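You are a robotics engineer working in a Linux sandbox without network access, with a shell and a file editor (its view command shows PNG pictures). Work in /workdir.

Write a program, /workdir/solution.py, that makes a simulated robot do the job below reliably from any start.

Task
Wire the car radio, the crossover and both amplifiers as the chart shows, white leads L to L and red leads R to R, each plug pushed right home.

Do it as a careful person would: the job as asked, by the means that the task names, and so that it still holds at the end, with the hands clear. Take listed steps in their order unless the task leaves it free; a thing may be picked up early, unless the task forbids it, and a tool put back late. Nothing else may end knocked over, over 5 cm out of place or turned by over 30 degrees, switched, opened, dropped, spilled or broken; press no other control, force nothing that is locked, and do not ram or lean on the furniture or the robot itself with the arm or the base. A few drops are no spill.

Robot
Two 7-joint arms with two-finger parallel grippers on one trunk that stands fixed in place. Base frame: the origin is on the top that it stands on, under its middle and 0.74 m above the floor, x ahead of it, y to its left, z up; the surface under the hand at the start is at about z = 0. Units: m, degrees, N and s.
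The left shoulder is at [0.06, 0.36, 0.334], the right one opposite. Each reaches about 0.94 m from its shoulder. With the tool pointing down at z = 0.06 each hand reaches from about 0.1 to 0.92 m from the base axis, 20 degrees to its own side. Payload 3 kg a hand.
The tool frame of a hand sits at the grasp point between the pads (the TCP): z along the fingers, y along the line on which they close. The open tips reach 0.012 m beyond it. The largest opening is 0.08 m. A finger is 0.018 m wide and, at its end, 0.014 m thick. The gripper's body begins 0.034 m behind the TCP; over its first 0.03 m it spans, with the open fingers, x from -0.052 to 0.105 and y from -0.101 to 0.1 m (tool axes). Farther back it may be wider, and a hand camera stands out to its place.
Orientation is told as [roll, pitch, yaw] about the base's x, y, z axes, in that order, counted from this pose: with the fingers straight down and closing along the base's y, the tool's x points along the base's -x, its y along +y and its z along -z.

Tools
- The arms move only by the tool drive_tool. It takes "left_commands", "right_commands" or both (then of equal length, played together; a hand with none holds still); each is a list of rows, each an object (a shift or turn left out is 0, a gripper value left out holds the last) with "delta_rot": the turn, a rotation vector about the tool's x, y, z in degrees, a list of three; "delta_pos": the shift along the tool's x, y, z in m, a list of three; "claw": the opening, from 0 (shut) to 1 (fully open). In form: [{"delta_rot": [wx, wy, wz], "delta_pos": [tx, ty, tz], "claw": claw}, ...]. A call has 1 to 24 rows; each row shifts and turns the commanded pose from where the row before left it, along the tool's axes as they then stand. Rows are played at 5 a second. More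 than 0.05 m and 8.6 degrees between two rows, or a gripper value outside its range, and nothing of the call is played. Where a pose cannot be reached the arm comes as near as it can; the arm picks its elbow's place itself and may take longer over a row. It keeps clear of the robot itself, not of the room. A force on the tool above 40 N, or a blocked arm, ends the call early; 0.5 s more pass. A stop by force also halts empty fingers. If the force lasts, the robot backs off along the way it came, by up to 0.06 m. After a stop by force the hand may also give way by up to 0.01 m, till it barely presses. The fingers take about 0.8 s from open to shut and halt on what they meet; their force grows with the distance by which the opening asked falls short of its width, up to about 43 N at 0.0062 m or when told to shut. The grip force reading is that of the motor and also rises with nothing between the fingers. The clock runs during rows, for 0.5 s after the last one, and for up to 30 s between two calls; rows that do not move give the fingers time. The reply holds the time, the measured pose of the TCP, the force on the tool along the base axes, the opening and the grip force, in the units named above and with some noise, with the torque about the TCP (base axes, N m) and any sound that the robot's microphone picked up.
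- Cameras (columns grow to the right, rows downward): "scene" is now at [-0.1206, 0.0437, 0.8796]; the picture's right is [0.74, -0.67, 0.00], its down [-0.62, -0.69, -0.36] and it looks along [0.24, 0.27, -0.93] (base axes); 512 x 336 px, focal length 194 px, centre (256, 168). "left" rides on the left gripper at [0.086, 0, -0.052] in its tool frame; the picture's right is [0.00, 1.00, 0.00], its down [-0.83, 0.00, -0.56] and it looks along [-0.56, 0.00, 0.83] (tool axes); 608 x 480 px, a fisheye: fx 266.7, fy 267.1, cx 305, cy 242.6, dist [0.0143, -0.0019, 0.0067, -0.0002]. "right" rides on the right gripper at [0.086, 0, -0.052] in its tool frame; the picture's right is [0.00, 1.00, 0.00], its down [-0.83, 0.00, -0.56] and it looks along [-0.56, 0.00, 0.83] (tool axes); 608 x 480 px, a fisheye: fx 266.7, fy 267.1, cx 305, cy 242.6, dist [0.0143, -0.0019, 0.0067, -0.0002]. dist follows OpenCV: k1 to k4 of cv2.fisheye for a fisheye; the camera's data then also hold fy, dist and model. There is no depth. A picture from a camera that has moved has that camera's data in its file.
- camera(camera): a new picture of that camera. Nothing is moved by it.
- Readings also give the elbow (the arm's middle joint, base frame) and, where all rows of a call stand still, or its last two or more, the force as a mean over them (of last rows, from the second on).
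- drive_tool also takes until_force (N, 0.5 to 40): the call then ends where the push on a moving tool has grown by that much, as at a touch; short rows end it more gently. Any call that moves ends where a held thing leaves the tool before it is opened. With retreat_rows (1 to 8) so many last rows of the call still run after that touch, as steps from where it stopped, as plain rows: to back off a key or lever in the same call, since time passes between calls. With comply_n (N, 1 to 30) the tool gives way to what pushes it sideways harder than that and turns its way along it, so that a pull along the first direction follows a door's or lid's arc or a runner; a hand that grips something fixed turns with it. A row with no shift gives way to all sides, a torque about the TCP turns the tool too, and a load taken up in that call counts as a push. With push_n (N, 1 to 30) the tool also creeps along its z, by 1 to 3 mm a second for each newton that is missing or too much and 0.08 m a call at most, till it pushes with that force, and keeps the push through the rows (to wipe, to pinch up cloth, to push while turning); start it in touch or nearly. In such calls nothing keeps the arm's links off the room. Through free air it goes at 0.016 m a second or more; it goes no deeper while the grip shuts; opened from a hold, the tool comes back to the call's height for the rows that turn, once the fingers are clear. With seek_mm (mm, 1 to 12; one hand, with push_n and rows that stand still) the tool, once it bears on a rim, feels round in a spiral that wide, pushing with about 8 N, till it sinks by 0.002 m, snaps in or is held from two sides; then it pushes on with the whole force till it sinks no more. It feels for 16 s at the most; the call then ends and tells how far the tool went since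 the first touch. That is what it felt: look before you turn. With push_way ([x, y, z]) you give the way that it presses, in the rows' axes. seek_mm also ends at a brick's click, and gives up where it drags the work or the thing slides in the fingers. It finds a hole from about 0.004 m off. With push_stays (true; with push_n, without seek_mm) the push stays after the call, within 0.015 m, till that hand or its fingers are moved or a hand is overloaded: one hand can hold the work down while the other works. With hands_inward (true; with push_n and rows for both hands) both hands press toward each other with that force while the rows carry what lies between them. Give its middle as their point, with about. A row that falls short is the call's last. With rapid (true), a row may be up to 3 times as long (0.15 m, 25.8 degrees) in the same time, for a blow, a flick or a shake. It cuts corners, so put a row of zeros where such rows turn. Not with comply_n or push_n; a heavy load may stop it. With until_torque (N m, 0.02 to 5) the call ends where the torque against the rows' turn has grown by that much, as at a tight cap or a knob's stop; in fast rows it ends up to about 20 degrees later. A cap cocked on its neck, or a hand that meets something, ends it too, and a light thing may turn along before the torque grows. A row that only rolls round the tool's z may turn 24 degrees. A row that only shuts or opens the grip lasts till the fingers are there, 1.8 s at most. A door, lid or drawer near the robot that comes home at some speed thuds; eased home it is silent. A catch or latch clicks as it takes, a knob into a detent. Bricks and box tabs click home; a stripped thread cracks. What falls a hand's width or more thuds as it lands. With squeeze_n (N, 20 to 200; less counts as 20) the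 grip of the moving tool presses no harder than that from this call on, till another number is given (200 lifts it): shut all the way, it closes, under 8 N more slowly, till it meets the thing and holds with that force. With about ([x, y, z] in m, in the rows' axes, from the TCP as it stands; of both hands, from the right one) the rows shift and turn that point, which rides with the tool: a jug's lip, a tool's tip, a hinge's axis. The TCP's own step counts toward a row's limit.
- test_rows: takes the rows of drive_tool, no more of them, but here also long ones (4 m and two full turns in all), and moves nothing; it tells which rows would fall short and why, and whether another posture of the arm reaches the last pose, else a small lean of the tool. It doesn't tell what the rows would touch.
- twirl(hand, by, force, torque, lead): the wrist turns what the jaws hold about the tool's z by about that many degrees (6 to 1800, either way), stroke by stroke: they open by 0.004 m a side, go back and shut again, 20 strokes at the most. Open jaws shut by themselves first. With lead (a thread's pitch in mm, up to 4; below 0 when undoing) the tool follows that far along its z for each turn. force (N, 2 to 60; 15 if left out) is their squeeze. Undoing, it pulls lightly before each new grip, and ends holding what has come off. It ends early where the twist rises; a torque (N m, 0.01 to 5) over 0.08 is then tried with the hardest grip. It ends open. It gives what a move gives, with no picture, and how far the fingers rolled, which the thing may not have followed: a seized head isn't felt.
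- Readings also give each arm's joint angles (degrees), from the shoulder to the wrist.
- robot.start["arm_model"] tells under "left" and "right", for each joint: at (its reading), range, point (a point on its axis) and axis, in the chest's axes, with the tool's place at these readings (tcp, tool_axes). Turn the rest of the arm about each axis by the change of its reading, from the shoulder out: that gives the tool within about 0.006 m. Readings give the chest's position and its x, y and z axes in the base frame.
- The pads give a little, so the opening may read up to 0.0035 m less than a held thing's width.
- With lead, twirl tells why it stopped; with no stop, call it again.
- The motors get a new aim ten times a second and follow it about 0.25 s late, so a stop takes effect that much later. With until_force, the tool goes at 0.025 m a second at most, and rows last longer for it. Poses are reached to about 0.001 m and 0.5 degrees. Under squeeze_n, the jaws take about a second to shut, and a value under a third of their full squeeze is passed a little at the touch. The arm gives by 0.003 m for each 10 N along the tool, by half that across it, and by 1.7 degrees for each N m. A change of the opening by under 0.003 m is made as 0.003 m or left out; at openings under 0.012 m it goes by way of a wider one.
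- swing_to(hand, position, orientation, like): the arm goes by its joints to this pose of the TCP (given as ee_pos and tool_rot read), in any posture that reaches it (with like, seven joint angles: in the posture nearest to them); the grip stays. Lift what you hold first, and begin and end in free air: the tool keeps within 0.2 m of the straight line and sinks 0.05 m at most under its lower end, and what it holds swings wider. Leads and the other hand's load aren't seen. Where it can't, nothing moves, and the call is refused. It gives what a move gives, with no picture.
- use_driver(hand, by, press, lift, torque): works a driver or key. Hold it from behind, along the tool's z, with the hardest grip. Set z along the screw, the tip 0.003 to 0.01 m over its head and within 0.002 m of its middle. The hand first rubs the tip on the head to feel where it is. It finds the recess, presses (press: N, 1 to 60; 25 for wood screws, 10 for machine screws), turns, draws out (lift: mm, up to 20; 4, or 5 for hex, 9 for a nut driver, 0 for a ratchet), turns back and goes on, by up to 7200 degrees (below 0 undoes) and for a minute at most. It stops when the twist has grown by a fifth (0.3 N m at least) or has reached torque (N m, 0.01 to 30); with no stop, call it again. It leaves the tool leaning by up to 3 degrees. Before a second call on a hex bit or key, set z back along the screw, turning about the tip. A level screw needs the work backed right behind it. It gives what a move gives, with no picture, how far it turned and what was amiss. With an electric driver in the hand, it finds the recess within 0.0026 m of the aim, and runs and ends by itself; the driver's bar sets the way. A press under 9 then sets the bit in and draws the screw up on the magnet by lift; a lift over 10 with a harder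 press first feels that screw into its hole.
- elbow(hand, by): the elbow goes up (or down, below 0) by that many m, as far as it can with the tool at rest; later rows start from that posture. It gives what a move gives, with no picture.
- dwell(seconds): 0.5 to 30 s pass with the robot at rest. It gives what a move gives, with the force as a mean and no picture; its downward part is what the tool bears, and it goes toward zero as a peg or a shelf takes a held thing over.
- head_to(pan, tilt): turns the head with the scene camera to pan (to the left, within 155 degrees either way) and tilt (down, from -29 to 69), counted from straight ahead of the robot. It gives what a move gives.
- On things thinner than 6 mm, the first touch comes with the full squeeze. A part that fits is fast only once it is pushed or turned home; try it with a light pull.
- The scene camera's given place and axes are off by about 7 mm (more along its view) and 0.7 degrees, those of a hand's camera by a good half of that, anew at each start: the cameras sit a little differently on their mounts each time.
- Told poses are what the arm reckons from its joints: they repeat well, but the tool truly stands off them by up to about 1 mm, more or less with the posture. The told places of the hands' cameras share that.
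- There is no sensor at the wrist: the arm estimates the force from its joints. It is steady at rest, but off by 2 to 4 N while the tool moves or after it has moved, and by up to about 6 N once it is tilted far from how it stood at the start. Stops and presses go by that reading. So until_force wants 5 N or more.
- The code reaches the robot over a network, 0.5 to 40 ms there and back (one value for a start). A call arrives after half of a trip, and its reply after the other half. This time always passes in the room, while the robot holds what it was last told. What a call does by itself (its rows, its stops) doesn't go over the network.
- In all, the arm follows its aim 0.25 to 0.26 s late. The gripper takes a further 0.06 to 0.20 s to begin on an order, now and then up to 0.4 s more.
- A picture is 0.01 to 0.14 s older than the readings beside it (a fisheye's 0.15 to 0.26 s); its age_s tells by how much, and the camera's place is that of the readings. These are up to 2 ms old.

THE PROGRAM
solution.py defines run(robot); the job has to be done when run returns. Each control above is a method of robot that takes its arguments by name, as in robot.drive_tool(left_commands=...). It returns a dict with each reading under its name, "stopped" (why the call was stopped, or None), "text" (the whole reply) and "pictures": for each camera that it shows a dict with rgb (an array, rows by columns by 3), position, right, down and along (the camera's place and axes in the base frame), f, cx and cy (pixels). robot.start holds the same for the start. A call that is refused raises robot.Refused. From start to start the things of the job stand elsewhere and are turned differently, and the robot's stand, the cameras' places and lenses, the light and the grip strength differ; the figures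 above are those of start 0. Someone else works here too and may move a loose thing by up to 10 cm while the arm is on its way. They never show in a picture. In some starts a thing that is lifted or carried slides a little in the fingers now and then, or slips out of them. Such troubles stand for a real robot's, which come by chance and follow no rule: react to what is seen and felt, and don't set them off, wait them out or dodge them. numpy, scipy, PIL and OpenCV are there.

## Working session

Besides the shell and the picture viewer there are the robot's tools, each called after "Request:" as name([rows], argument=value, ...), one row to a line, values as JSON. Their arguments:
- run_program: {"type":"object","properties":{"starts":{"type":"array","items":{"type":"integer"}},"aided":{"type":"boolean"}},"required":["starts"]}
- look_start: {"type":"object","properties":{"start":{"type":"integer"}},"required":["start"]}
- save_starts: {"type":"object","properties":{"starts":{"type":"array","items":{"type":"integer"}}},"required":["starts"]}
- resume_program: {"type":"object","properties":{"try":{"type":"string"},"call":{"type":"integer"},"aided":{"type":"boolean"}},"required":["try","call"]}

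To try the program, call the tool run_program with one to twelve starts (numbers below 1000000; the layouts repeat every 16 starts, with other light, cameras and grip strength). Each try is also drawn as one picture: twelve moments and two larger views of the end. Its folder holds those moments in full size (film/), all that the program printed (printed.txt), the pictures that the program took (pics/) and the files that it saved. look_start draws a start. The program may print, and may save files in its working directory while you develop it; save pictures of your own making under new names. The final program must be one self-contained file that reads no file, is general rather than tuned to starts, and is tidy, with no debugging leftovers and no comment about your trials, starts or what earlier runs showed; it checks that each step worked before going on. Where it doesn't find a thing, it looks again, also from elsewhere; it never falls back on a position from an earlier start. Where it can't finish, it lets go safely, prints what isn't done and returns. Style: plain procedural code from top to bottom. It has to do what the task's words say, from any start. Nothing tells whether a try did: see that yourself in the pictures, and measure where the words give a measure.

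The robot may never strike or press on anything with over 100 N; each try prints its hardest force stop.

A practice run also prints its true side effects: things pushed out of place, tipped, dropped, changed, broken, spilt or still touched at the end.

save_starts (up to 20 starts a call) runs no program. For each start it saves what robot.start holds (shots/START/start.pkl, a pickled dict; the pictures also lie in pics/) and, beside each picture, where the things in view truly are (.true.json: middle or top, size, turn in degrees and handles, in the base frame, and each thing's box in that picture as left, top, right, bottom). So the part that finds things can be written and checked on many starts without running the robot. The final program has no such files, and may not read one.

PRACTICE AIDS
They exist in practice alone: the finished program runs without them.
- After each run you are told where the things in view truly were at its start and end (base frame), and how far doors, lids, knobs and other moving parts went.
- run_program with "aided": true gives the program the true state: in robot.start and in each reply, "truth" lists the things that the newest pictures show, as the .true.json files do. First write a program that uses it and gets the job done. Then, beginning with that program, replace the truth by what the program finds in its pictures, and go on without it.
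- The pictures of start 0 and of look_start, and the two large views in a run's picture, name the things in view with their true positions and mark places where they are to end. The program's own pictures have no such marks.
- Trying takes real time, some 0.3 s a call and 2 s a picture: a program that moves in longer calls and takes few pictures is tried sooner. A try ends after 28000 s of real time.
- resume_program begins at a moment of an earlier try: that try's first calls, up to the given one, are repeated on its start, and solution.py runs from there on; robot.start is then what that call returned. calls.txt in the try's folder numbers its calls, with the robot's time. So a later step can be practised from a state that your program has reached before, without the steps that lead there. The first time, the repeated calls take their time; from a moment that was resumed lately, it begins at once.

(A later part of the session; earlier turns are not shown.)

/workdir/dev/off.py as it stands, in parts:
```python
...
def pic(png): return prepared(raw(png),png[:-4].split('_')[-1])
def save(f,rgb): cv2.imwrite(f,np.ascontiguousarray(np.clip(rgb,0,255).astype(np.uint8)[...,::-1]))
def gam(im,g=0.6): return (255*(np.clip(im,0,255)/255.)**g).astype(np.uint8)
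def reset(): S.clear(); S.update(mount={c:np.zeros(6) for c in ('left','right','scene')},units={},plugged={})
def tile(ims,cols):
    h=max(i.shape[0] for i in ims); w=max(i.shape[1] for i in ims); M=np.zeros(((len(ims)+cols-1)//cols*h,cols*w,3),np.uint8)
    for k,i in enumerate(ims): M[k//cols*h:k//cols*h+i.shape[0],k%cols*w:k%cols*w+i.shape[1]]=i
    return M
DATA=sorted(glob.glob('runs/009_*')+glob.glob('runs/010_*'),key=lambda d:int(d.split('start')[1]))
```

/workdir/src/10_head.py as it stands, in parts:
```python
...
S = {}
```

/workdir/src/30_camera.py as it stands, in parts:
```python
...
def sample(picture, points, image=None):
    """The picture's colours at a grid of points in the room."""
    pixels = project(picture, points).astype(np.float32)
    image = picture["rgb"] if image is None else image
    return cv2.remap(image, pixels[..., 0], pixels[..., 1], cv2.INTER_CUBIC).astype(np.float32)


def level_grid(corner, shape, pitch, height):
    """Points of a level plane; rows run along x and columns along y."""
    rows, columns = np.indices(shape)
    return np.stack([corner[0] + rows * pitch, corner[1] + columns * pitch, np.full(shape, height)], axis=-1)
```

```bash
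cd /workdir && cat src/40_units.py && cat dev/off.py dev/e1.py dev/t_cal.py dev/mont.py
```

```text
# ---------------------------------------------------------------- the units and their sockets

def top_colour(unit, rgb):
    """Where the picture has the colour of this unit's top."""
    red, green, blue = np.moveaxis(cv2.GaussianBlur(rgb, (0, 0), 1.0) + 4.0, -1, 0)
    if unit == "crossover":
        return (blue > 1.2 * red) & (blue > 1.05 * green)
    if unit == "treble":
        return (red > 1.6 * green) & (blue > 0.65 * green)
    if unit == "bass":
        return (red > 1.02 * green) & (red < 1.6 * green) & (green > 1.3 * blue)
    return (red > 0.97 * green) & (red < 1.35 * green) & (blue > 0.75 * green) & (blue < 1.15 * green) & (green > 20)


def find_top(unit, pictures, corner, extent):
    """The middle of the unit's front edge, sought in a level window, or None."""
    depth, width, height = UNITS[unit]["size"]
    pitch = 0.002
    grid = level_grid(corner, (int(extent[0] / pitch), int(extent[1] / pitch)), pitch, height)
    inner = (int(width / pitch) | 1, int(depth / pitch) | 1)
    outer = (inner[0] + 12, inner[1] + 12)
    best, place = 0.25, None
    for picture in pictures:
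        mask = top_colour(unit, sample(picture, grid)).astype(np.float32)
        on, around = (cv2.boxFilter(mask, -1, size, normalize=False, borderType=cv2.BORDER_CONSTANT)
                      for size in (inner, outer))
        score = on / np.prod(inner) - 0.5 * (around - on) / (np.prod(outer) - np.prod(inner))
        slant = np.abs(grid[..., 1] - picture["position"][1]) / picture["position"][2]
        _, value, _, (column, row) = cv2.minMaxLoc(score / (1.0 + 0.5 * slant ** 2))
        if value > best:
            best, place = value, np.array([grid[row, column, 0] - depth / 2, grid[row, column, 1], 0.0])
    return place


def socket_place(socket, units=None):
    """The mouth of a socket, given as (pair, colour), and the yaw of a plug that stands in it."""
    pair, colour = socket
    unit = next(name for name in UNITS if pair in UNITS[name]["pairs"])
    x, y, yaw = (units or S["units"])[unit]
    side = (UNITS[unit]["pairs"][pair] + SOCKET_SIDE[colour]) * unit_vector(yaw + 90.0)
    return np.array([x + side[0], y + side[1], SOCKET_HEIGHT]), yaw


def ring_match(picture, place, yaw, colour, sideways, upward):
    """How well a ring matches round this place on a front: scores, and the points they belong to."""
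    pitch, half = 0.0004, 30
    ups, sides = (np.arange(-half - int(reach / pitch), half + int(reach / pitch) + 1) * pitch
                  for reach in (upward, sideways))
    points = place + sides[None, :, None] * [*unit_vector(yaw + 90.0), 0.0] + ups[:, None, None] * [0.0, 0.0, 1.0]
    rgb = sample(picture, points)
    strength = rgb[..., 0] - rgb[..., 1] if colour == "red" else rgb.min(axis=-1)
    radius = np.hypot(*np.mgrid[-half:half + 1, -half:half + 1]) * pitch
    ring = cv2.GaussianBlur(((radius < 0.008) & (radius > 0.0025)).astype(np.float32), (0, 0), 1.3)
    return cv2.matchTemplate(strength, ring, cv2.TM_CCOEFF_NORMED), points[half:-half, half:-half]


def find_ring(picture, place, yaw, colour, search):
    """The middle of the socket's ring close to this place, or None."""
    match, points = ring_match(picture, place, yaw, colour, search, search)
    _, value, _, (column, row) = cv2.minMaxLoc(match)
    if value < 0.78 or not (0 < row < match.shape[0] - 1 and 0 < column < match.shape[1] - 1):
        return None
    up, side = ((line[0] - line[2]) / (2 * (line[0] - 2 * line[1] + line[2]) - 1e-9)
                for line in (match[row - 1:row + 2, column], match[row, column - 1:column + 2]))
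    return points[row, column] + up * (points[1, 0] - points[0, 0]) + side * (points[0, 1] - points[0, 0])


def front_shift(picture, sockets, search):
    """The level shift that lays a unit's sockets best onto the rings in the picture."""
    best, shift = -1.0, None
    for ahead in np.arange(-search, search + 0.001, 0.003):
        total = 0.0
        for socket in sockets:
            place, yaw = socket_place(socket)
            match, points = ring_match(picture, place + [ahead, 0, 0], yaw, socket[1], search, 0.0013)
            total = total + match.max(axis=0)
        if total.max() > best:
            best, shift = total.max(), points[len(points) // 2, total.argmax()] - place
    return shift


def ring_sightings(pictures, search):
    """Every ring that the pictures show from close by, with its pixel."""
    sightings = []
    for picture, unit in itertools.product(pictures, UNITS):
        picture = remounted(picture, S["mount"][picture["camera"]])
        sockets = [socket for socket in itertools.product(UNITS[unit]["pairs"], COLOURS)
                   if np.linalg.norm(socket_place((socket[0], "red"))[0] - picture["position"]) < 0.28]
        shift = front_shift(picture, sockets, search) if sockets and search else 0.0
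        for socket in sockets:
            place, yaw = socket_place(socket)
            ring = find_ring(picture, place + shift, yaw, socket[1], 0.005)
            if ring is not None:
                sightings.append((picture, socket, project(picture, ring)))
    return sightings


def adjust(sightings):
    """Fit the units' places and the hand cameras' mounts to the sighted rings."""
    rough = np.concatenate([S["units"][unit] for unit in UNITS])
    spread = np.array([0.02, 0.02, 1.5] * len(UNITS) + [0.004, 0.004, 0.006, 0.007, 0.007, 0.007] * 2)
    expected = np.concatenate([rough * np.tile([1, 1, 0], len(UNITS)), np.zeros(12)])

    def unpack(values):
        return dict(zip(UNITS, values[:-12].reshape(-1, 3))), dict(zip(HANDS, values[-12:].reshape(2, 6)))

    def misses(values):
        units, mounts = unpack(values)
        seen = [project(remounted(picture, mounts[picture["camera"]]), socket_place(socket, units)[0]) - pixel
                for picture, socket, pixel in sightings]
        return np.concatenate([*seen, 0.4 * (values - expected) / spread])

    first = np.concatenate([rough, *(S["mount"][hand] for hand in HANDS)])
    fit = least_squares(misses, first, loss="soft_l1", f_scale=0.6, x_scale=spread, max_nfev=30)
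    units, mounts = unpack(fit.x)
    S["units"].update(units)
    S["mount"].update(mounts)
    errors = np.linalg.norm(fit.fun[:2 * len(sightings)].reshape(-1, 2), axis=1)
    return [sighting for sighting, error in zip(sightings, errors) if error < 1.5]

import sys,glob,json,pickle,time,os
import numpy as np, cv2
os.chdir('/workdir')
for f in sorted(glob.glob('src/*.py')): exec(compile(open(f).read(),f,'exec'))
def raw(png):
    p=json.load(open(png[:-4]+'.json')); p['rgb']=cv2.imread(png)[...,::-1].copy(); return p
def pic(png): return prepared(raw(png),png[:-4].split('_')[-1])
def save(f,rgb): cv2.imwrite(f,np.ascontiguousarray(np.clip(rgb,0,255).astype(np.uint8)[...,::-1]))
def gam(im,g=0.6): return (255*(np.clip(im,0,255)/255.)**g).astype(np.uint8)
def reset(): S.clear(); S.update(mount={c:np.zeros(6) for c in ('left','right','scene')},units={},plugged={})
def tile(ims,cols):
    h=max(i.shape[0] for i in ims); w=max(i.shape[1] for i in ims); M=np.zeros(((len(ims)+cols-1)//cols*h,cols*w,3),np.uint8)
    for k,i in enumerate(ims): M[k//cols*h:k//cols*h+i.shape[0],k%cols*w:k%cols*w+i.shape[1]]=i
    return M
DATA=sorted(glob.glob('runs/009_*')+glob.glob('runs/010_*'),key=lambda d:int(d.split('start')[1]))
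def run(robot):
    S.update(robot=robot,reply=robot.start,mount={c:np.zeros(6) for c in ('left','right','scene')})
    p=prepared(robot.start['pictures']['scene'],'scene')
    g=level_grid((0.25,-0.7),(110,390),0.004,0.048)
    im=cv2.GaussianBlur(sample(p,g),(0,0),1)+4
    m=((im[...,2]>1.25*im[...,0])&(im[...,2]>1.1*im[...,1])).astype(np.float32)
    a=cv2.boxFilter(m,-1,(61,25)); i,j=np.unravel_index(a.argmax(),a.shape)
    x,y=g[i,j,:2]; fx=x-0.053
    def go(h,place,yaw=0,pitch=0,pic=True):
        ok=move(h,[make_pose(h,place,yaw,pitch)])
        if not ok: print(h,np.round(place,3),ok,S["reply"]["stopped"])
        if pic: photograph(h)
    go('left',[0.36,y+0.30,0.28],0,20,pic=False)
    go('right',[0.35,y-0.32,0.26],0,20)
    go('right',[fx-0.03,y-0.40,0.10],-20)
    go('right',[fx-0.03,y-0.28,0.10],25)
    go('right',[fx-0.03,y-0.12,0.10],-25)
    go('right',[0.35,y-0.08,0.26],0,20)
    go('right',[0.35,y-0.42,0.26],0,20,pic=False)
    go('left',[0.35,y+0.17,0.26],0,20)
    go('left',[fx-0.03,y+0.22,0.10],20)
    go('left',[fx-0.03,y+0.12,0.10],-25)
    go('left',[fx-0.03,y-0.06,0.10],25)
    print('.'*10)
exec(open('/workdir/dev/off.py').read())
out={}
for D in DATA:
    reset(); t=time.time()
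    F=sorted(f for f in glob.glob(D+'/pics/*.png') if '/000' not in f); P=[pic(f) for f in F]
    sur=[P[0],P[4],P[5]]; close=[P[i] for i in (1,2,3,6,7,8)]
    c=find_top('crossover',sur,(0.3,-0.4),(0.35,1.1)); S['units']['crossover']=c
    for u in ('radio','treble','bass'): S['units'][u]=find_top(u,sur,(c[0]-0.05,c[1]-0.65),(0.27,1.1))
    rough={k:v.copy() for k,v in S['units'].items()}
    n=[]
    for search in (0.039,0):
        s=ring_sightings(close,search); g=adjust(s); n+=[len(s),len(g)]
    U=S['units']
    res=np.array([project(remounted(p,S['mount'][p['camera']]),socket_place(k)[0])-px for p,k,px in g])
    print(D[-7:],n,'rms %.2f'%res.std(),' '.join('%s %.4f %.3f %.1f (%d,%d)'%(k[0],U[k][0],U[k][1]-(U['crossover'][1] if k!='crossover' else 0),U[k][2],*(1000*(rough[k]-U[k])[:2])) for k in UNITS),*[np.round(S['mount'][h][:3]*1000,0) for h in HANDS],'%.1fs'%(time.time()-t))
    out[D]=(dict(S['units']),dict(S['mount']))
pickle.dump(out,open('tmp/cal.pkl','wb'))
import sys,cv2,numpy as np
def mont(files,out,cols,scale=1.0):
    ims=[cv2.imread(f) for f in files]
    ims=[cv2.resize(i,None,fx=scale,fy=scale,interpolation=cv2.INTER_AREA if scale<1 else cv2.INTER_CUBIC) for i in ims]
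    h=max(i.shape[0] for i in ims); w=max(i.shape[1] for i in ims)
    rows=(len(ims)+cols-1)//cols
    M=np.zeros((rows*h,cols*w,3),np.uint8)
    for k,i in enumerate(ims):
        M[k//cols*h:k//cols*h+i.shape[0],k%cols*w:k%cols*w+i.shape[1]]=i
    cv2.imwrite(out,M)
if __name__=='__main__':
    mont(sys.argv[4:],sys.argv[1],int(sys.argv[2]),float(sys.argv[3]))
```

```bash
cd /workdir && python3 dev/mont.py tmp/a.png 3 1.0 $(ls runs/009_start0/pics/*.png | grep -v /000) && ls runs/009_start0 runs/009_start0/pics shots/0 shots/0/pics && cat shots/0/pics/*left*.true.json | head -c 2500
```

```text
runs/009_start0:
calls.txt
film
film.png
pics
printed.txt
solution.py

runs/009_start0/pics:
000_left.json
000_left.png
000_right.json
000_right.png
000_scene.json
000_scene.png
004_right.json
004_right.png
008_right.json
008_right.png
011_right.json
011_right.png
015_right.json
015_right.png
018_right.json
018_right.png
023_left.json
023_left.png
026_left.json
026_left.png
030_left.json
030_left.png
033_left.json
033_left.png

shots/0:
pics
start.pkl

shots/0/pics:
000_left.json
000_left.png
000_left.true.json
000_right.json
000_right.png
000_right.true.json
000_scene.json
000_scene.png
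000_scene.true.json
{"time_s": 0.0, "things": [{"name": "white audio lead", "centre": [0.225, 0.588, 0.003], "corners": [[0.207, 0.681, 0.002], [0.206, 0.479, 0.006], [0.25, 0.481, 0.006], [0.238, 0.68, 0.002]], "top_z": 0.006, "box": [336, 21, 491, 92]}, {"name": "white plug", "centre": [0.207, 0.458, 0.006], "size": [0.012, 0.012, 0.046], "yaw": -9.0, "tilt": 90, "foot_top_z": [0.0, 0.012], "box": [300, 26, 339, 37]}, {"name": "white plug", "centre": [0.251, 0.46, 0.006], "size": [0.012, 0.012, 0.046], "yaw": -10.0, "tilt": 90, "foot_top_z": [0.0, 0.012], "box": [302, 59, 340, 71]}, {"name": "red audio lead", "centre": [0.36, 0.463, 0.003], "corners": [[0.329, 0.552, 0.002], [0.348, 0.357, 0.006], [0.392, 0.355, 0.006], [0.37, 0.554, 0.002]], "top_z": 0.006, "box": [242, 122, 398, 175]}, {"name": "red plug", "centre": [0.347, 0.336, 0.006], "size": [0.012, 0.012, 0.046], "yaw": -176.0, "tilt": 90, "foot_top_z": [0.0, 0.012], "box": [210, 135, 244, 147]}, {"name": "red plug", "centre": [0.391, 0.334, 0.006], "size": [0.012, 0.012, 0.046], "yaw": -7.0, "tilt": 90, "foot_top_z": [0.0, 0.012], "box": [213, 166, 244, 177]}, {"name": "white audio lead", "centre": [0.323, 0.239, 0.003], "corners": [[0.278, 0.322, 0.002], [0.34, 0.13, 0.006], [0.381, 0.145, 0.006], [0.308, 0.331, 0.002]], "top_z": 0.006, "box": [103, 86, 227, 177]}, {"name": "white plug", "centre": [0.347, 0.11, 0.006], "size": [0.012, 0.012, 0.046], "yaw": 8.0, "tilt": 90, "foot_top_z": [0.0, 0.012], "box": [91, 149, 109, 165]}, {"name": "white plug", "centre": [0.388, 0.125, 0.006], "size": [0.012, 0.012, 0.046], "yaw": 8.0, "tilt": 90, "foot_top_z": [0.0, 0.012], "box": [104, 173, 122, 187]}, {"name": "red audio lead", "centre": [0.241, 0.311, 0.003], "corners": [[0.184, 0.217, 0.006], [0.225, 0.202, 0.006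], [0.29, 0.391, 0.002], [0.255, 0.405, 0.002]], "top_z": 0.006, "box": [115, 13, 283, 121]}, {"name": "red plug", "centre": [0.177, 0.197, 0.006], "size": [0.012, 0.012, 0.046], "yaw": 172.0, "tilt": 90, "foot_top_z": [0.0, 0.012], "box": [107, 24, 143, 50]}, {"name": "red plug", "centre": [0.218, 0.182, 0.006], "size": [0.012, 0.012, 0.046], "yaw": -32.0, "tilt": 90, "foot_top_z": [0.0, 0.012], "box": [103, 55, 136, 79]}, {"name": "white audio lead", "centre": [0.144, -0.029, 0.004], "corners": [[0.102, 0.072, 0.006], [0.132, -0.114, 0.003], [0.182, -0.103, 0.006], [0.146, 0.079, 0.006]], "top_z": 0.007, "box": [16, 5, 82, 96]}, {"name": "white plug", "centre": [0.099, 0.092, 0.006], "size": [0.012, 0.012, 0.
```

View /workdir/tmp/a.png

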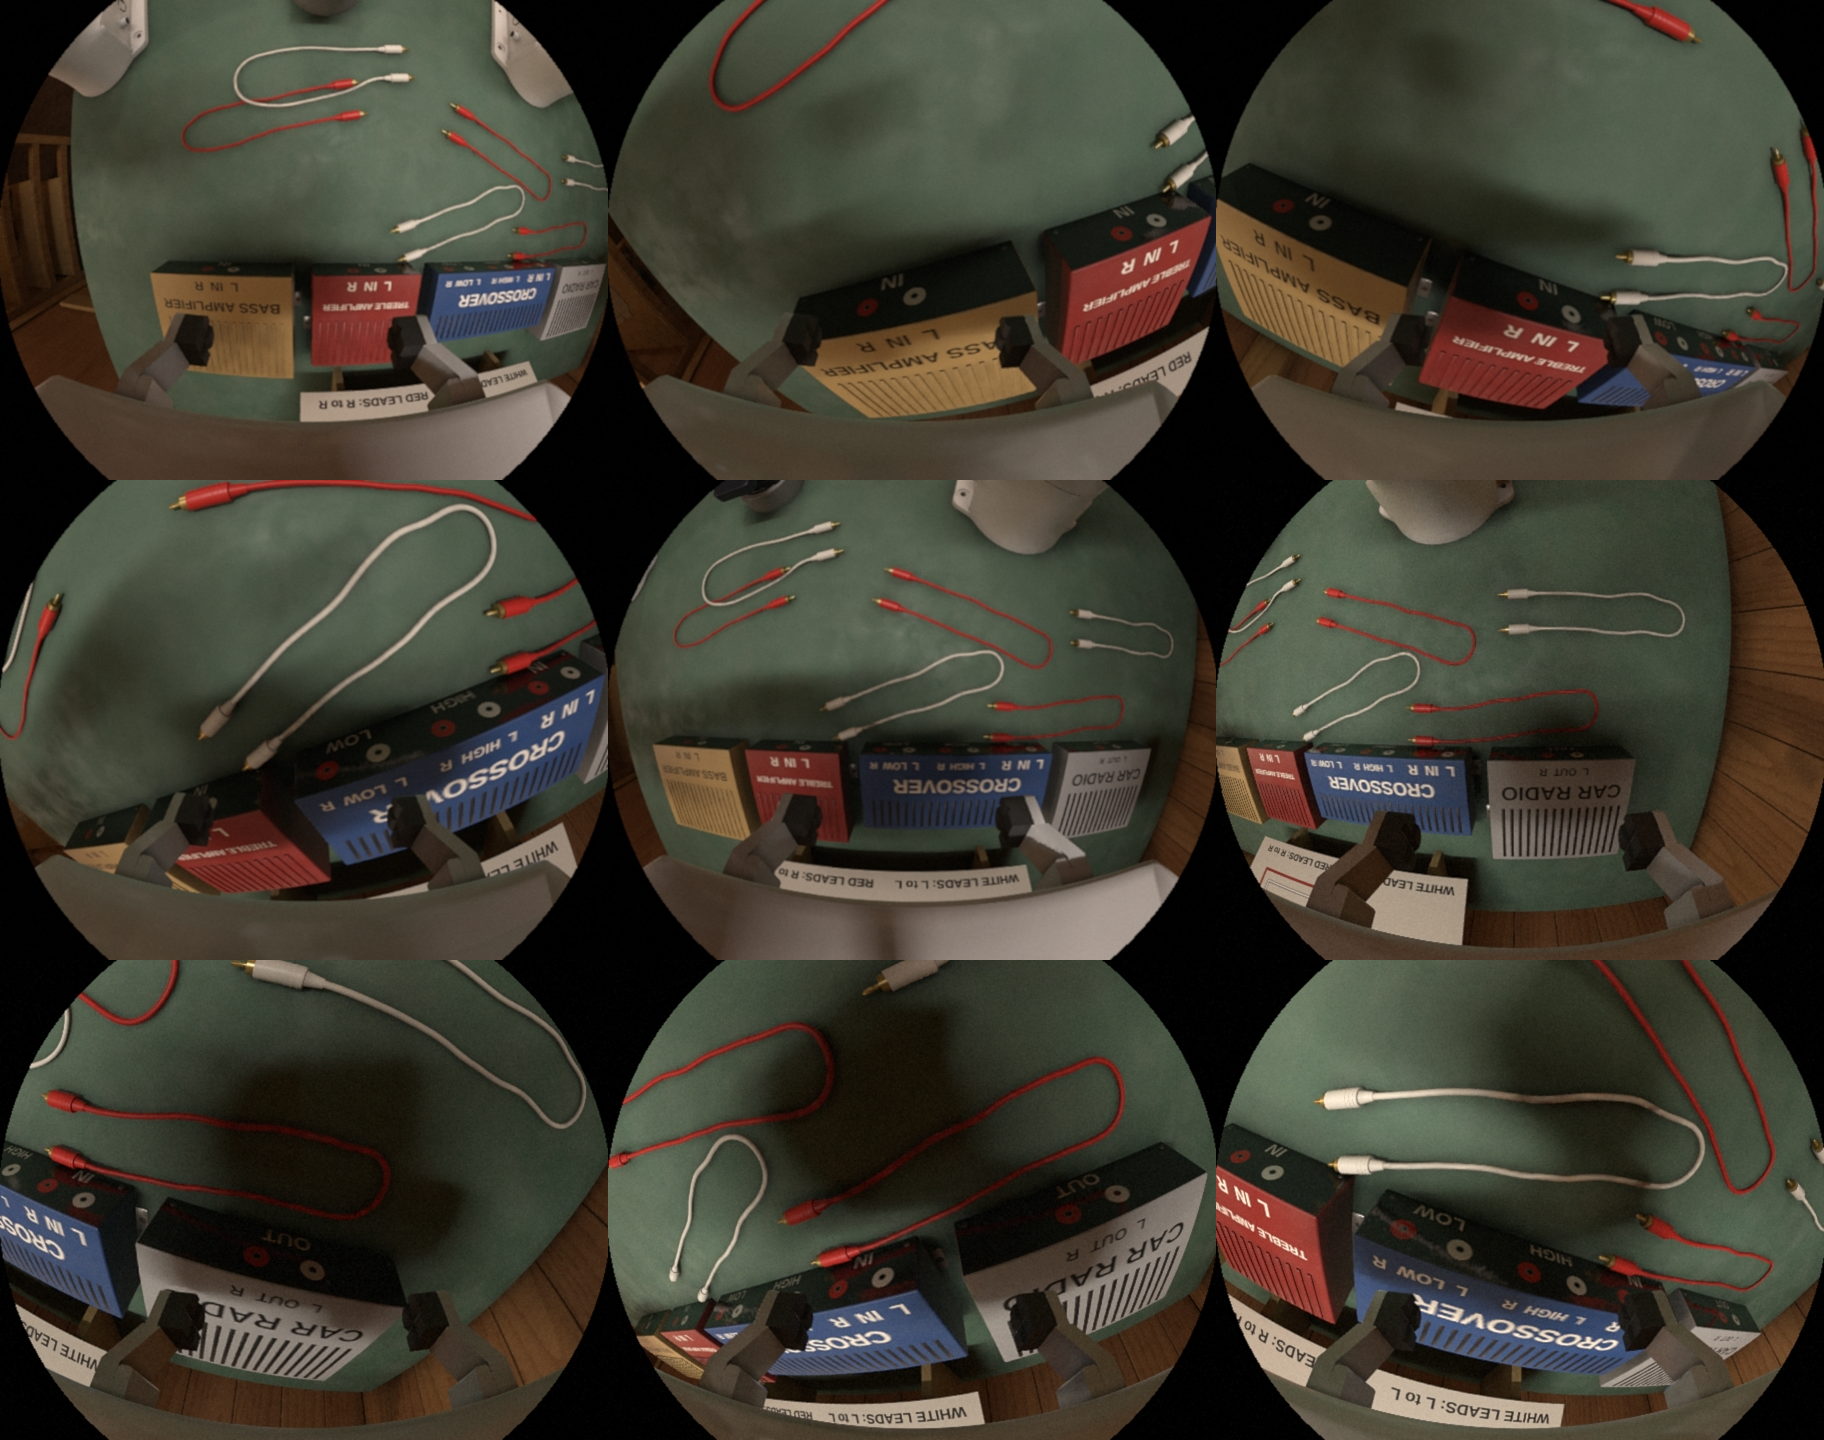

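```bash
cd /workdir && cat >> dev/off.py <<'E'
CAL=pickle.load(open('tmp/cal.pkl','rb'))
def load(D):
    reset(); S['units'].update(CAL[D][0]); S['mount'].update(CAL[D][1])
    return [pic(f) for f in sorted(f for f in glob.glob(D+'/pics/*.png') if '/000' not in f)]
E
cat > dev/t3.py <<'E'
exec(open('/workdir/dev/off.py').read())
ims=[]
for D in DATA:
    P=load(D); yc=S['units']['crossover'][1]
    g=level_grid((0.03,yc-0.6),(400,1150),0.001,0.003)
    sur=[P[0],P[4],P[5]]
    d=np.stack([np.abs(g[...,1]-p['position'][1]) for p in sur]); k=d.argmin(0)
    im=np.choose(k[...,None],[sample(p,g) for p in sur])
    im=gam(im,0.75).copy(); cv2.putText(im,D[-7:],(5,20),0,0.7,(255,255,0),2)
    ims.append(cv2.resize(im,None,fx=0.8,fy=0.8,interpolation=cv2.INTER_AREA))
save('tmp/a.png',tile(ims,2))
E
python3 dev/t3.py
```

```text
(no output)
```

View /workdir/tmp/a.png

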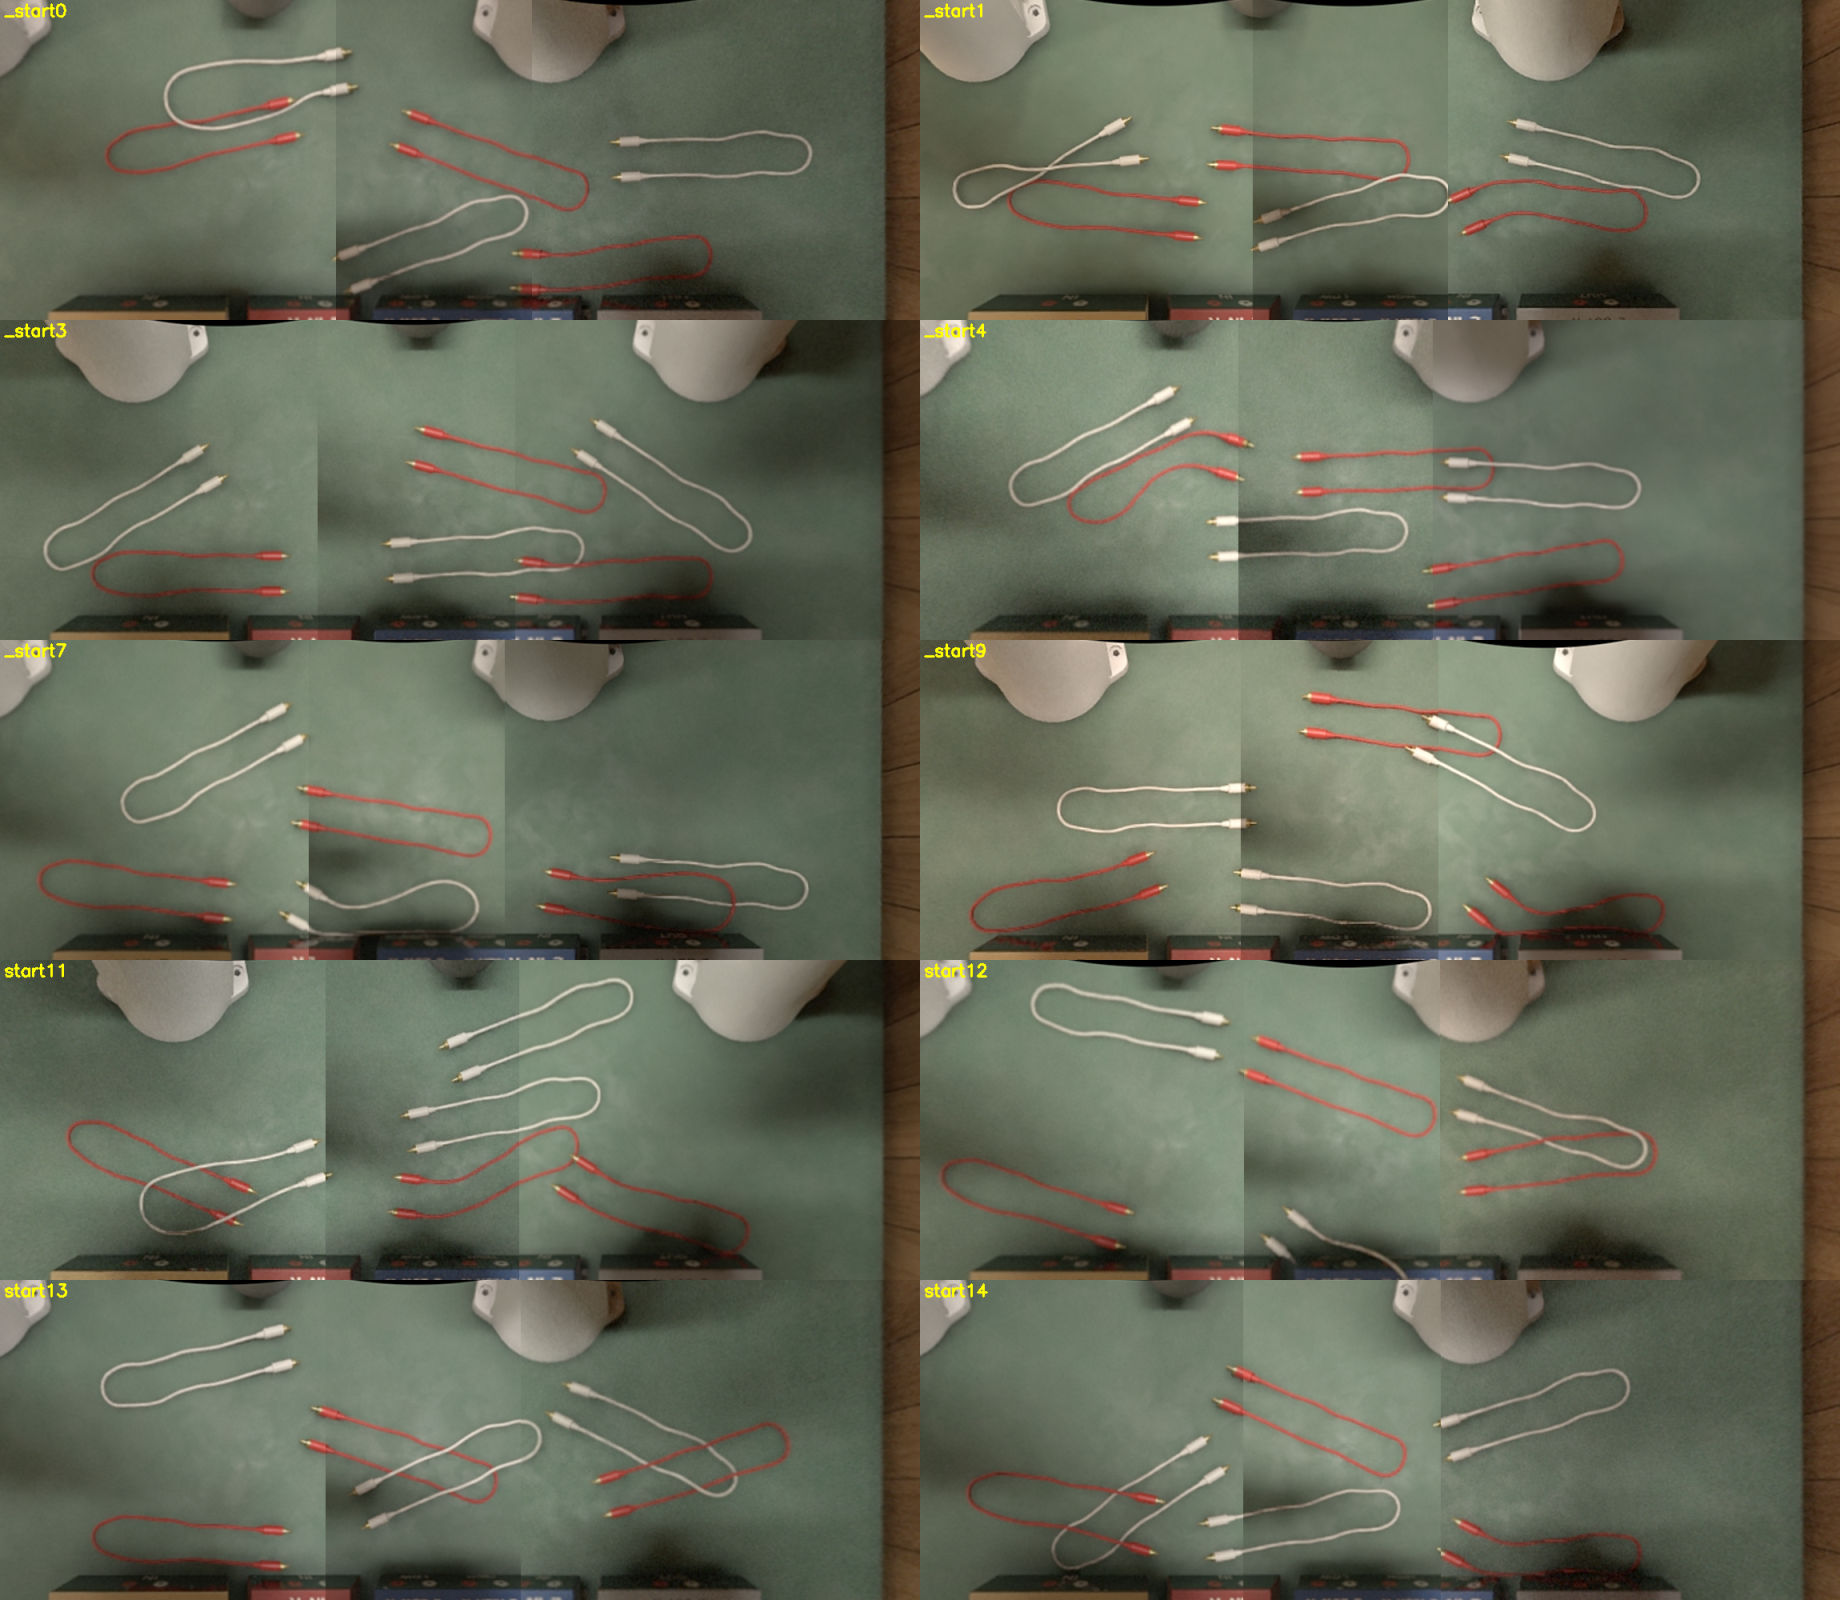

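```bash
cd /workdir && cat > dev/t4.py <<'E'
exec(open('/workdir/dev/off.py').read())
ims=[]
for D,k,c in ((DATA[0],5,(0.26,0.28)),(DATA[0],4,(0.26,0.07)),(DATA[4],5,(0.26,0.36)),(DATA[6],0,(0.24,-0.34)),(DATA[5],5,(0.26,0.16)),(DATA[9],5,(0.26,0.28))):
    P=load(D); p=P[k]
    g=level_grid((c[0],c[1]),(int((0.4-c[0])/0.001),200),0.001,0.004)
    rgb=np.clip(sample(p,g),0,255)
    bg=cv2.medianBlur(rgb.astype(np.uint8),41).astype(np.float32)
    r=np.log((cv2.GaussianBlur(rgb,(0,0),0.7)+4)/(bg+4))
    a=[gam(rgb)]+[np.dstack([np.clip(v*s+o,0,255)]*3).astype(np.uint8) for v,s,o in ((r[...,0],200,60),(r[...,0]-r[...,1],170,40),(r[...,1]-r[...,2],250,100))]
    ims+=[cv2.resize(i,None,fx=2.2,fy=2.2,interpolation=cv2.INTER_NEAREST) for i in a]
save('tmp/a.png',tile(ims,4))
E
python3 dev/t4.py
```

```text
(no output)
```

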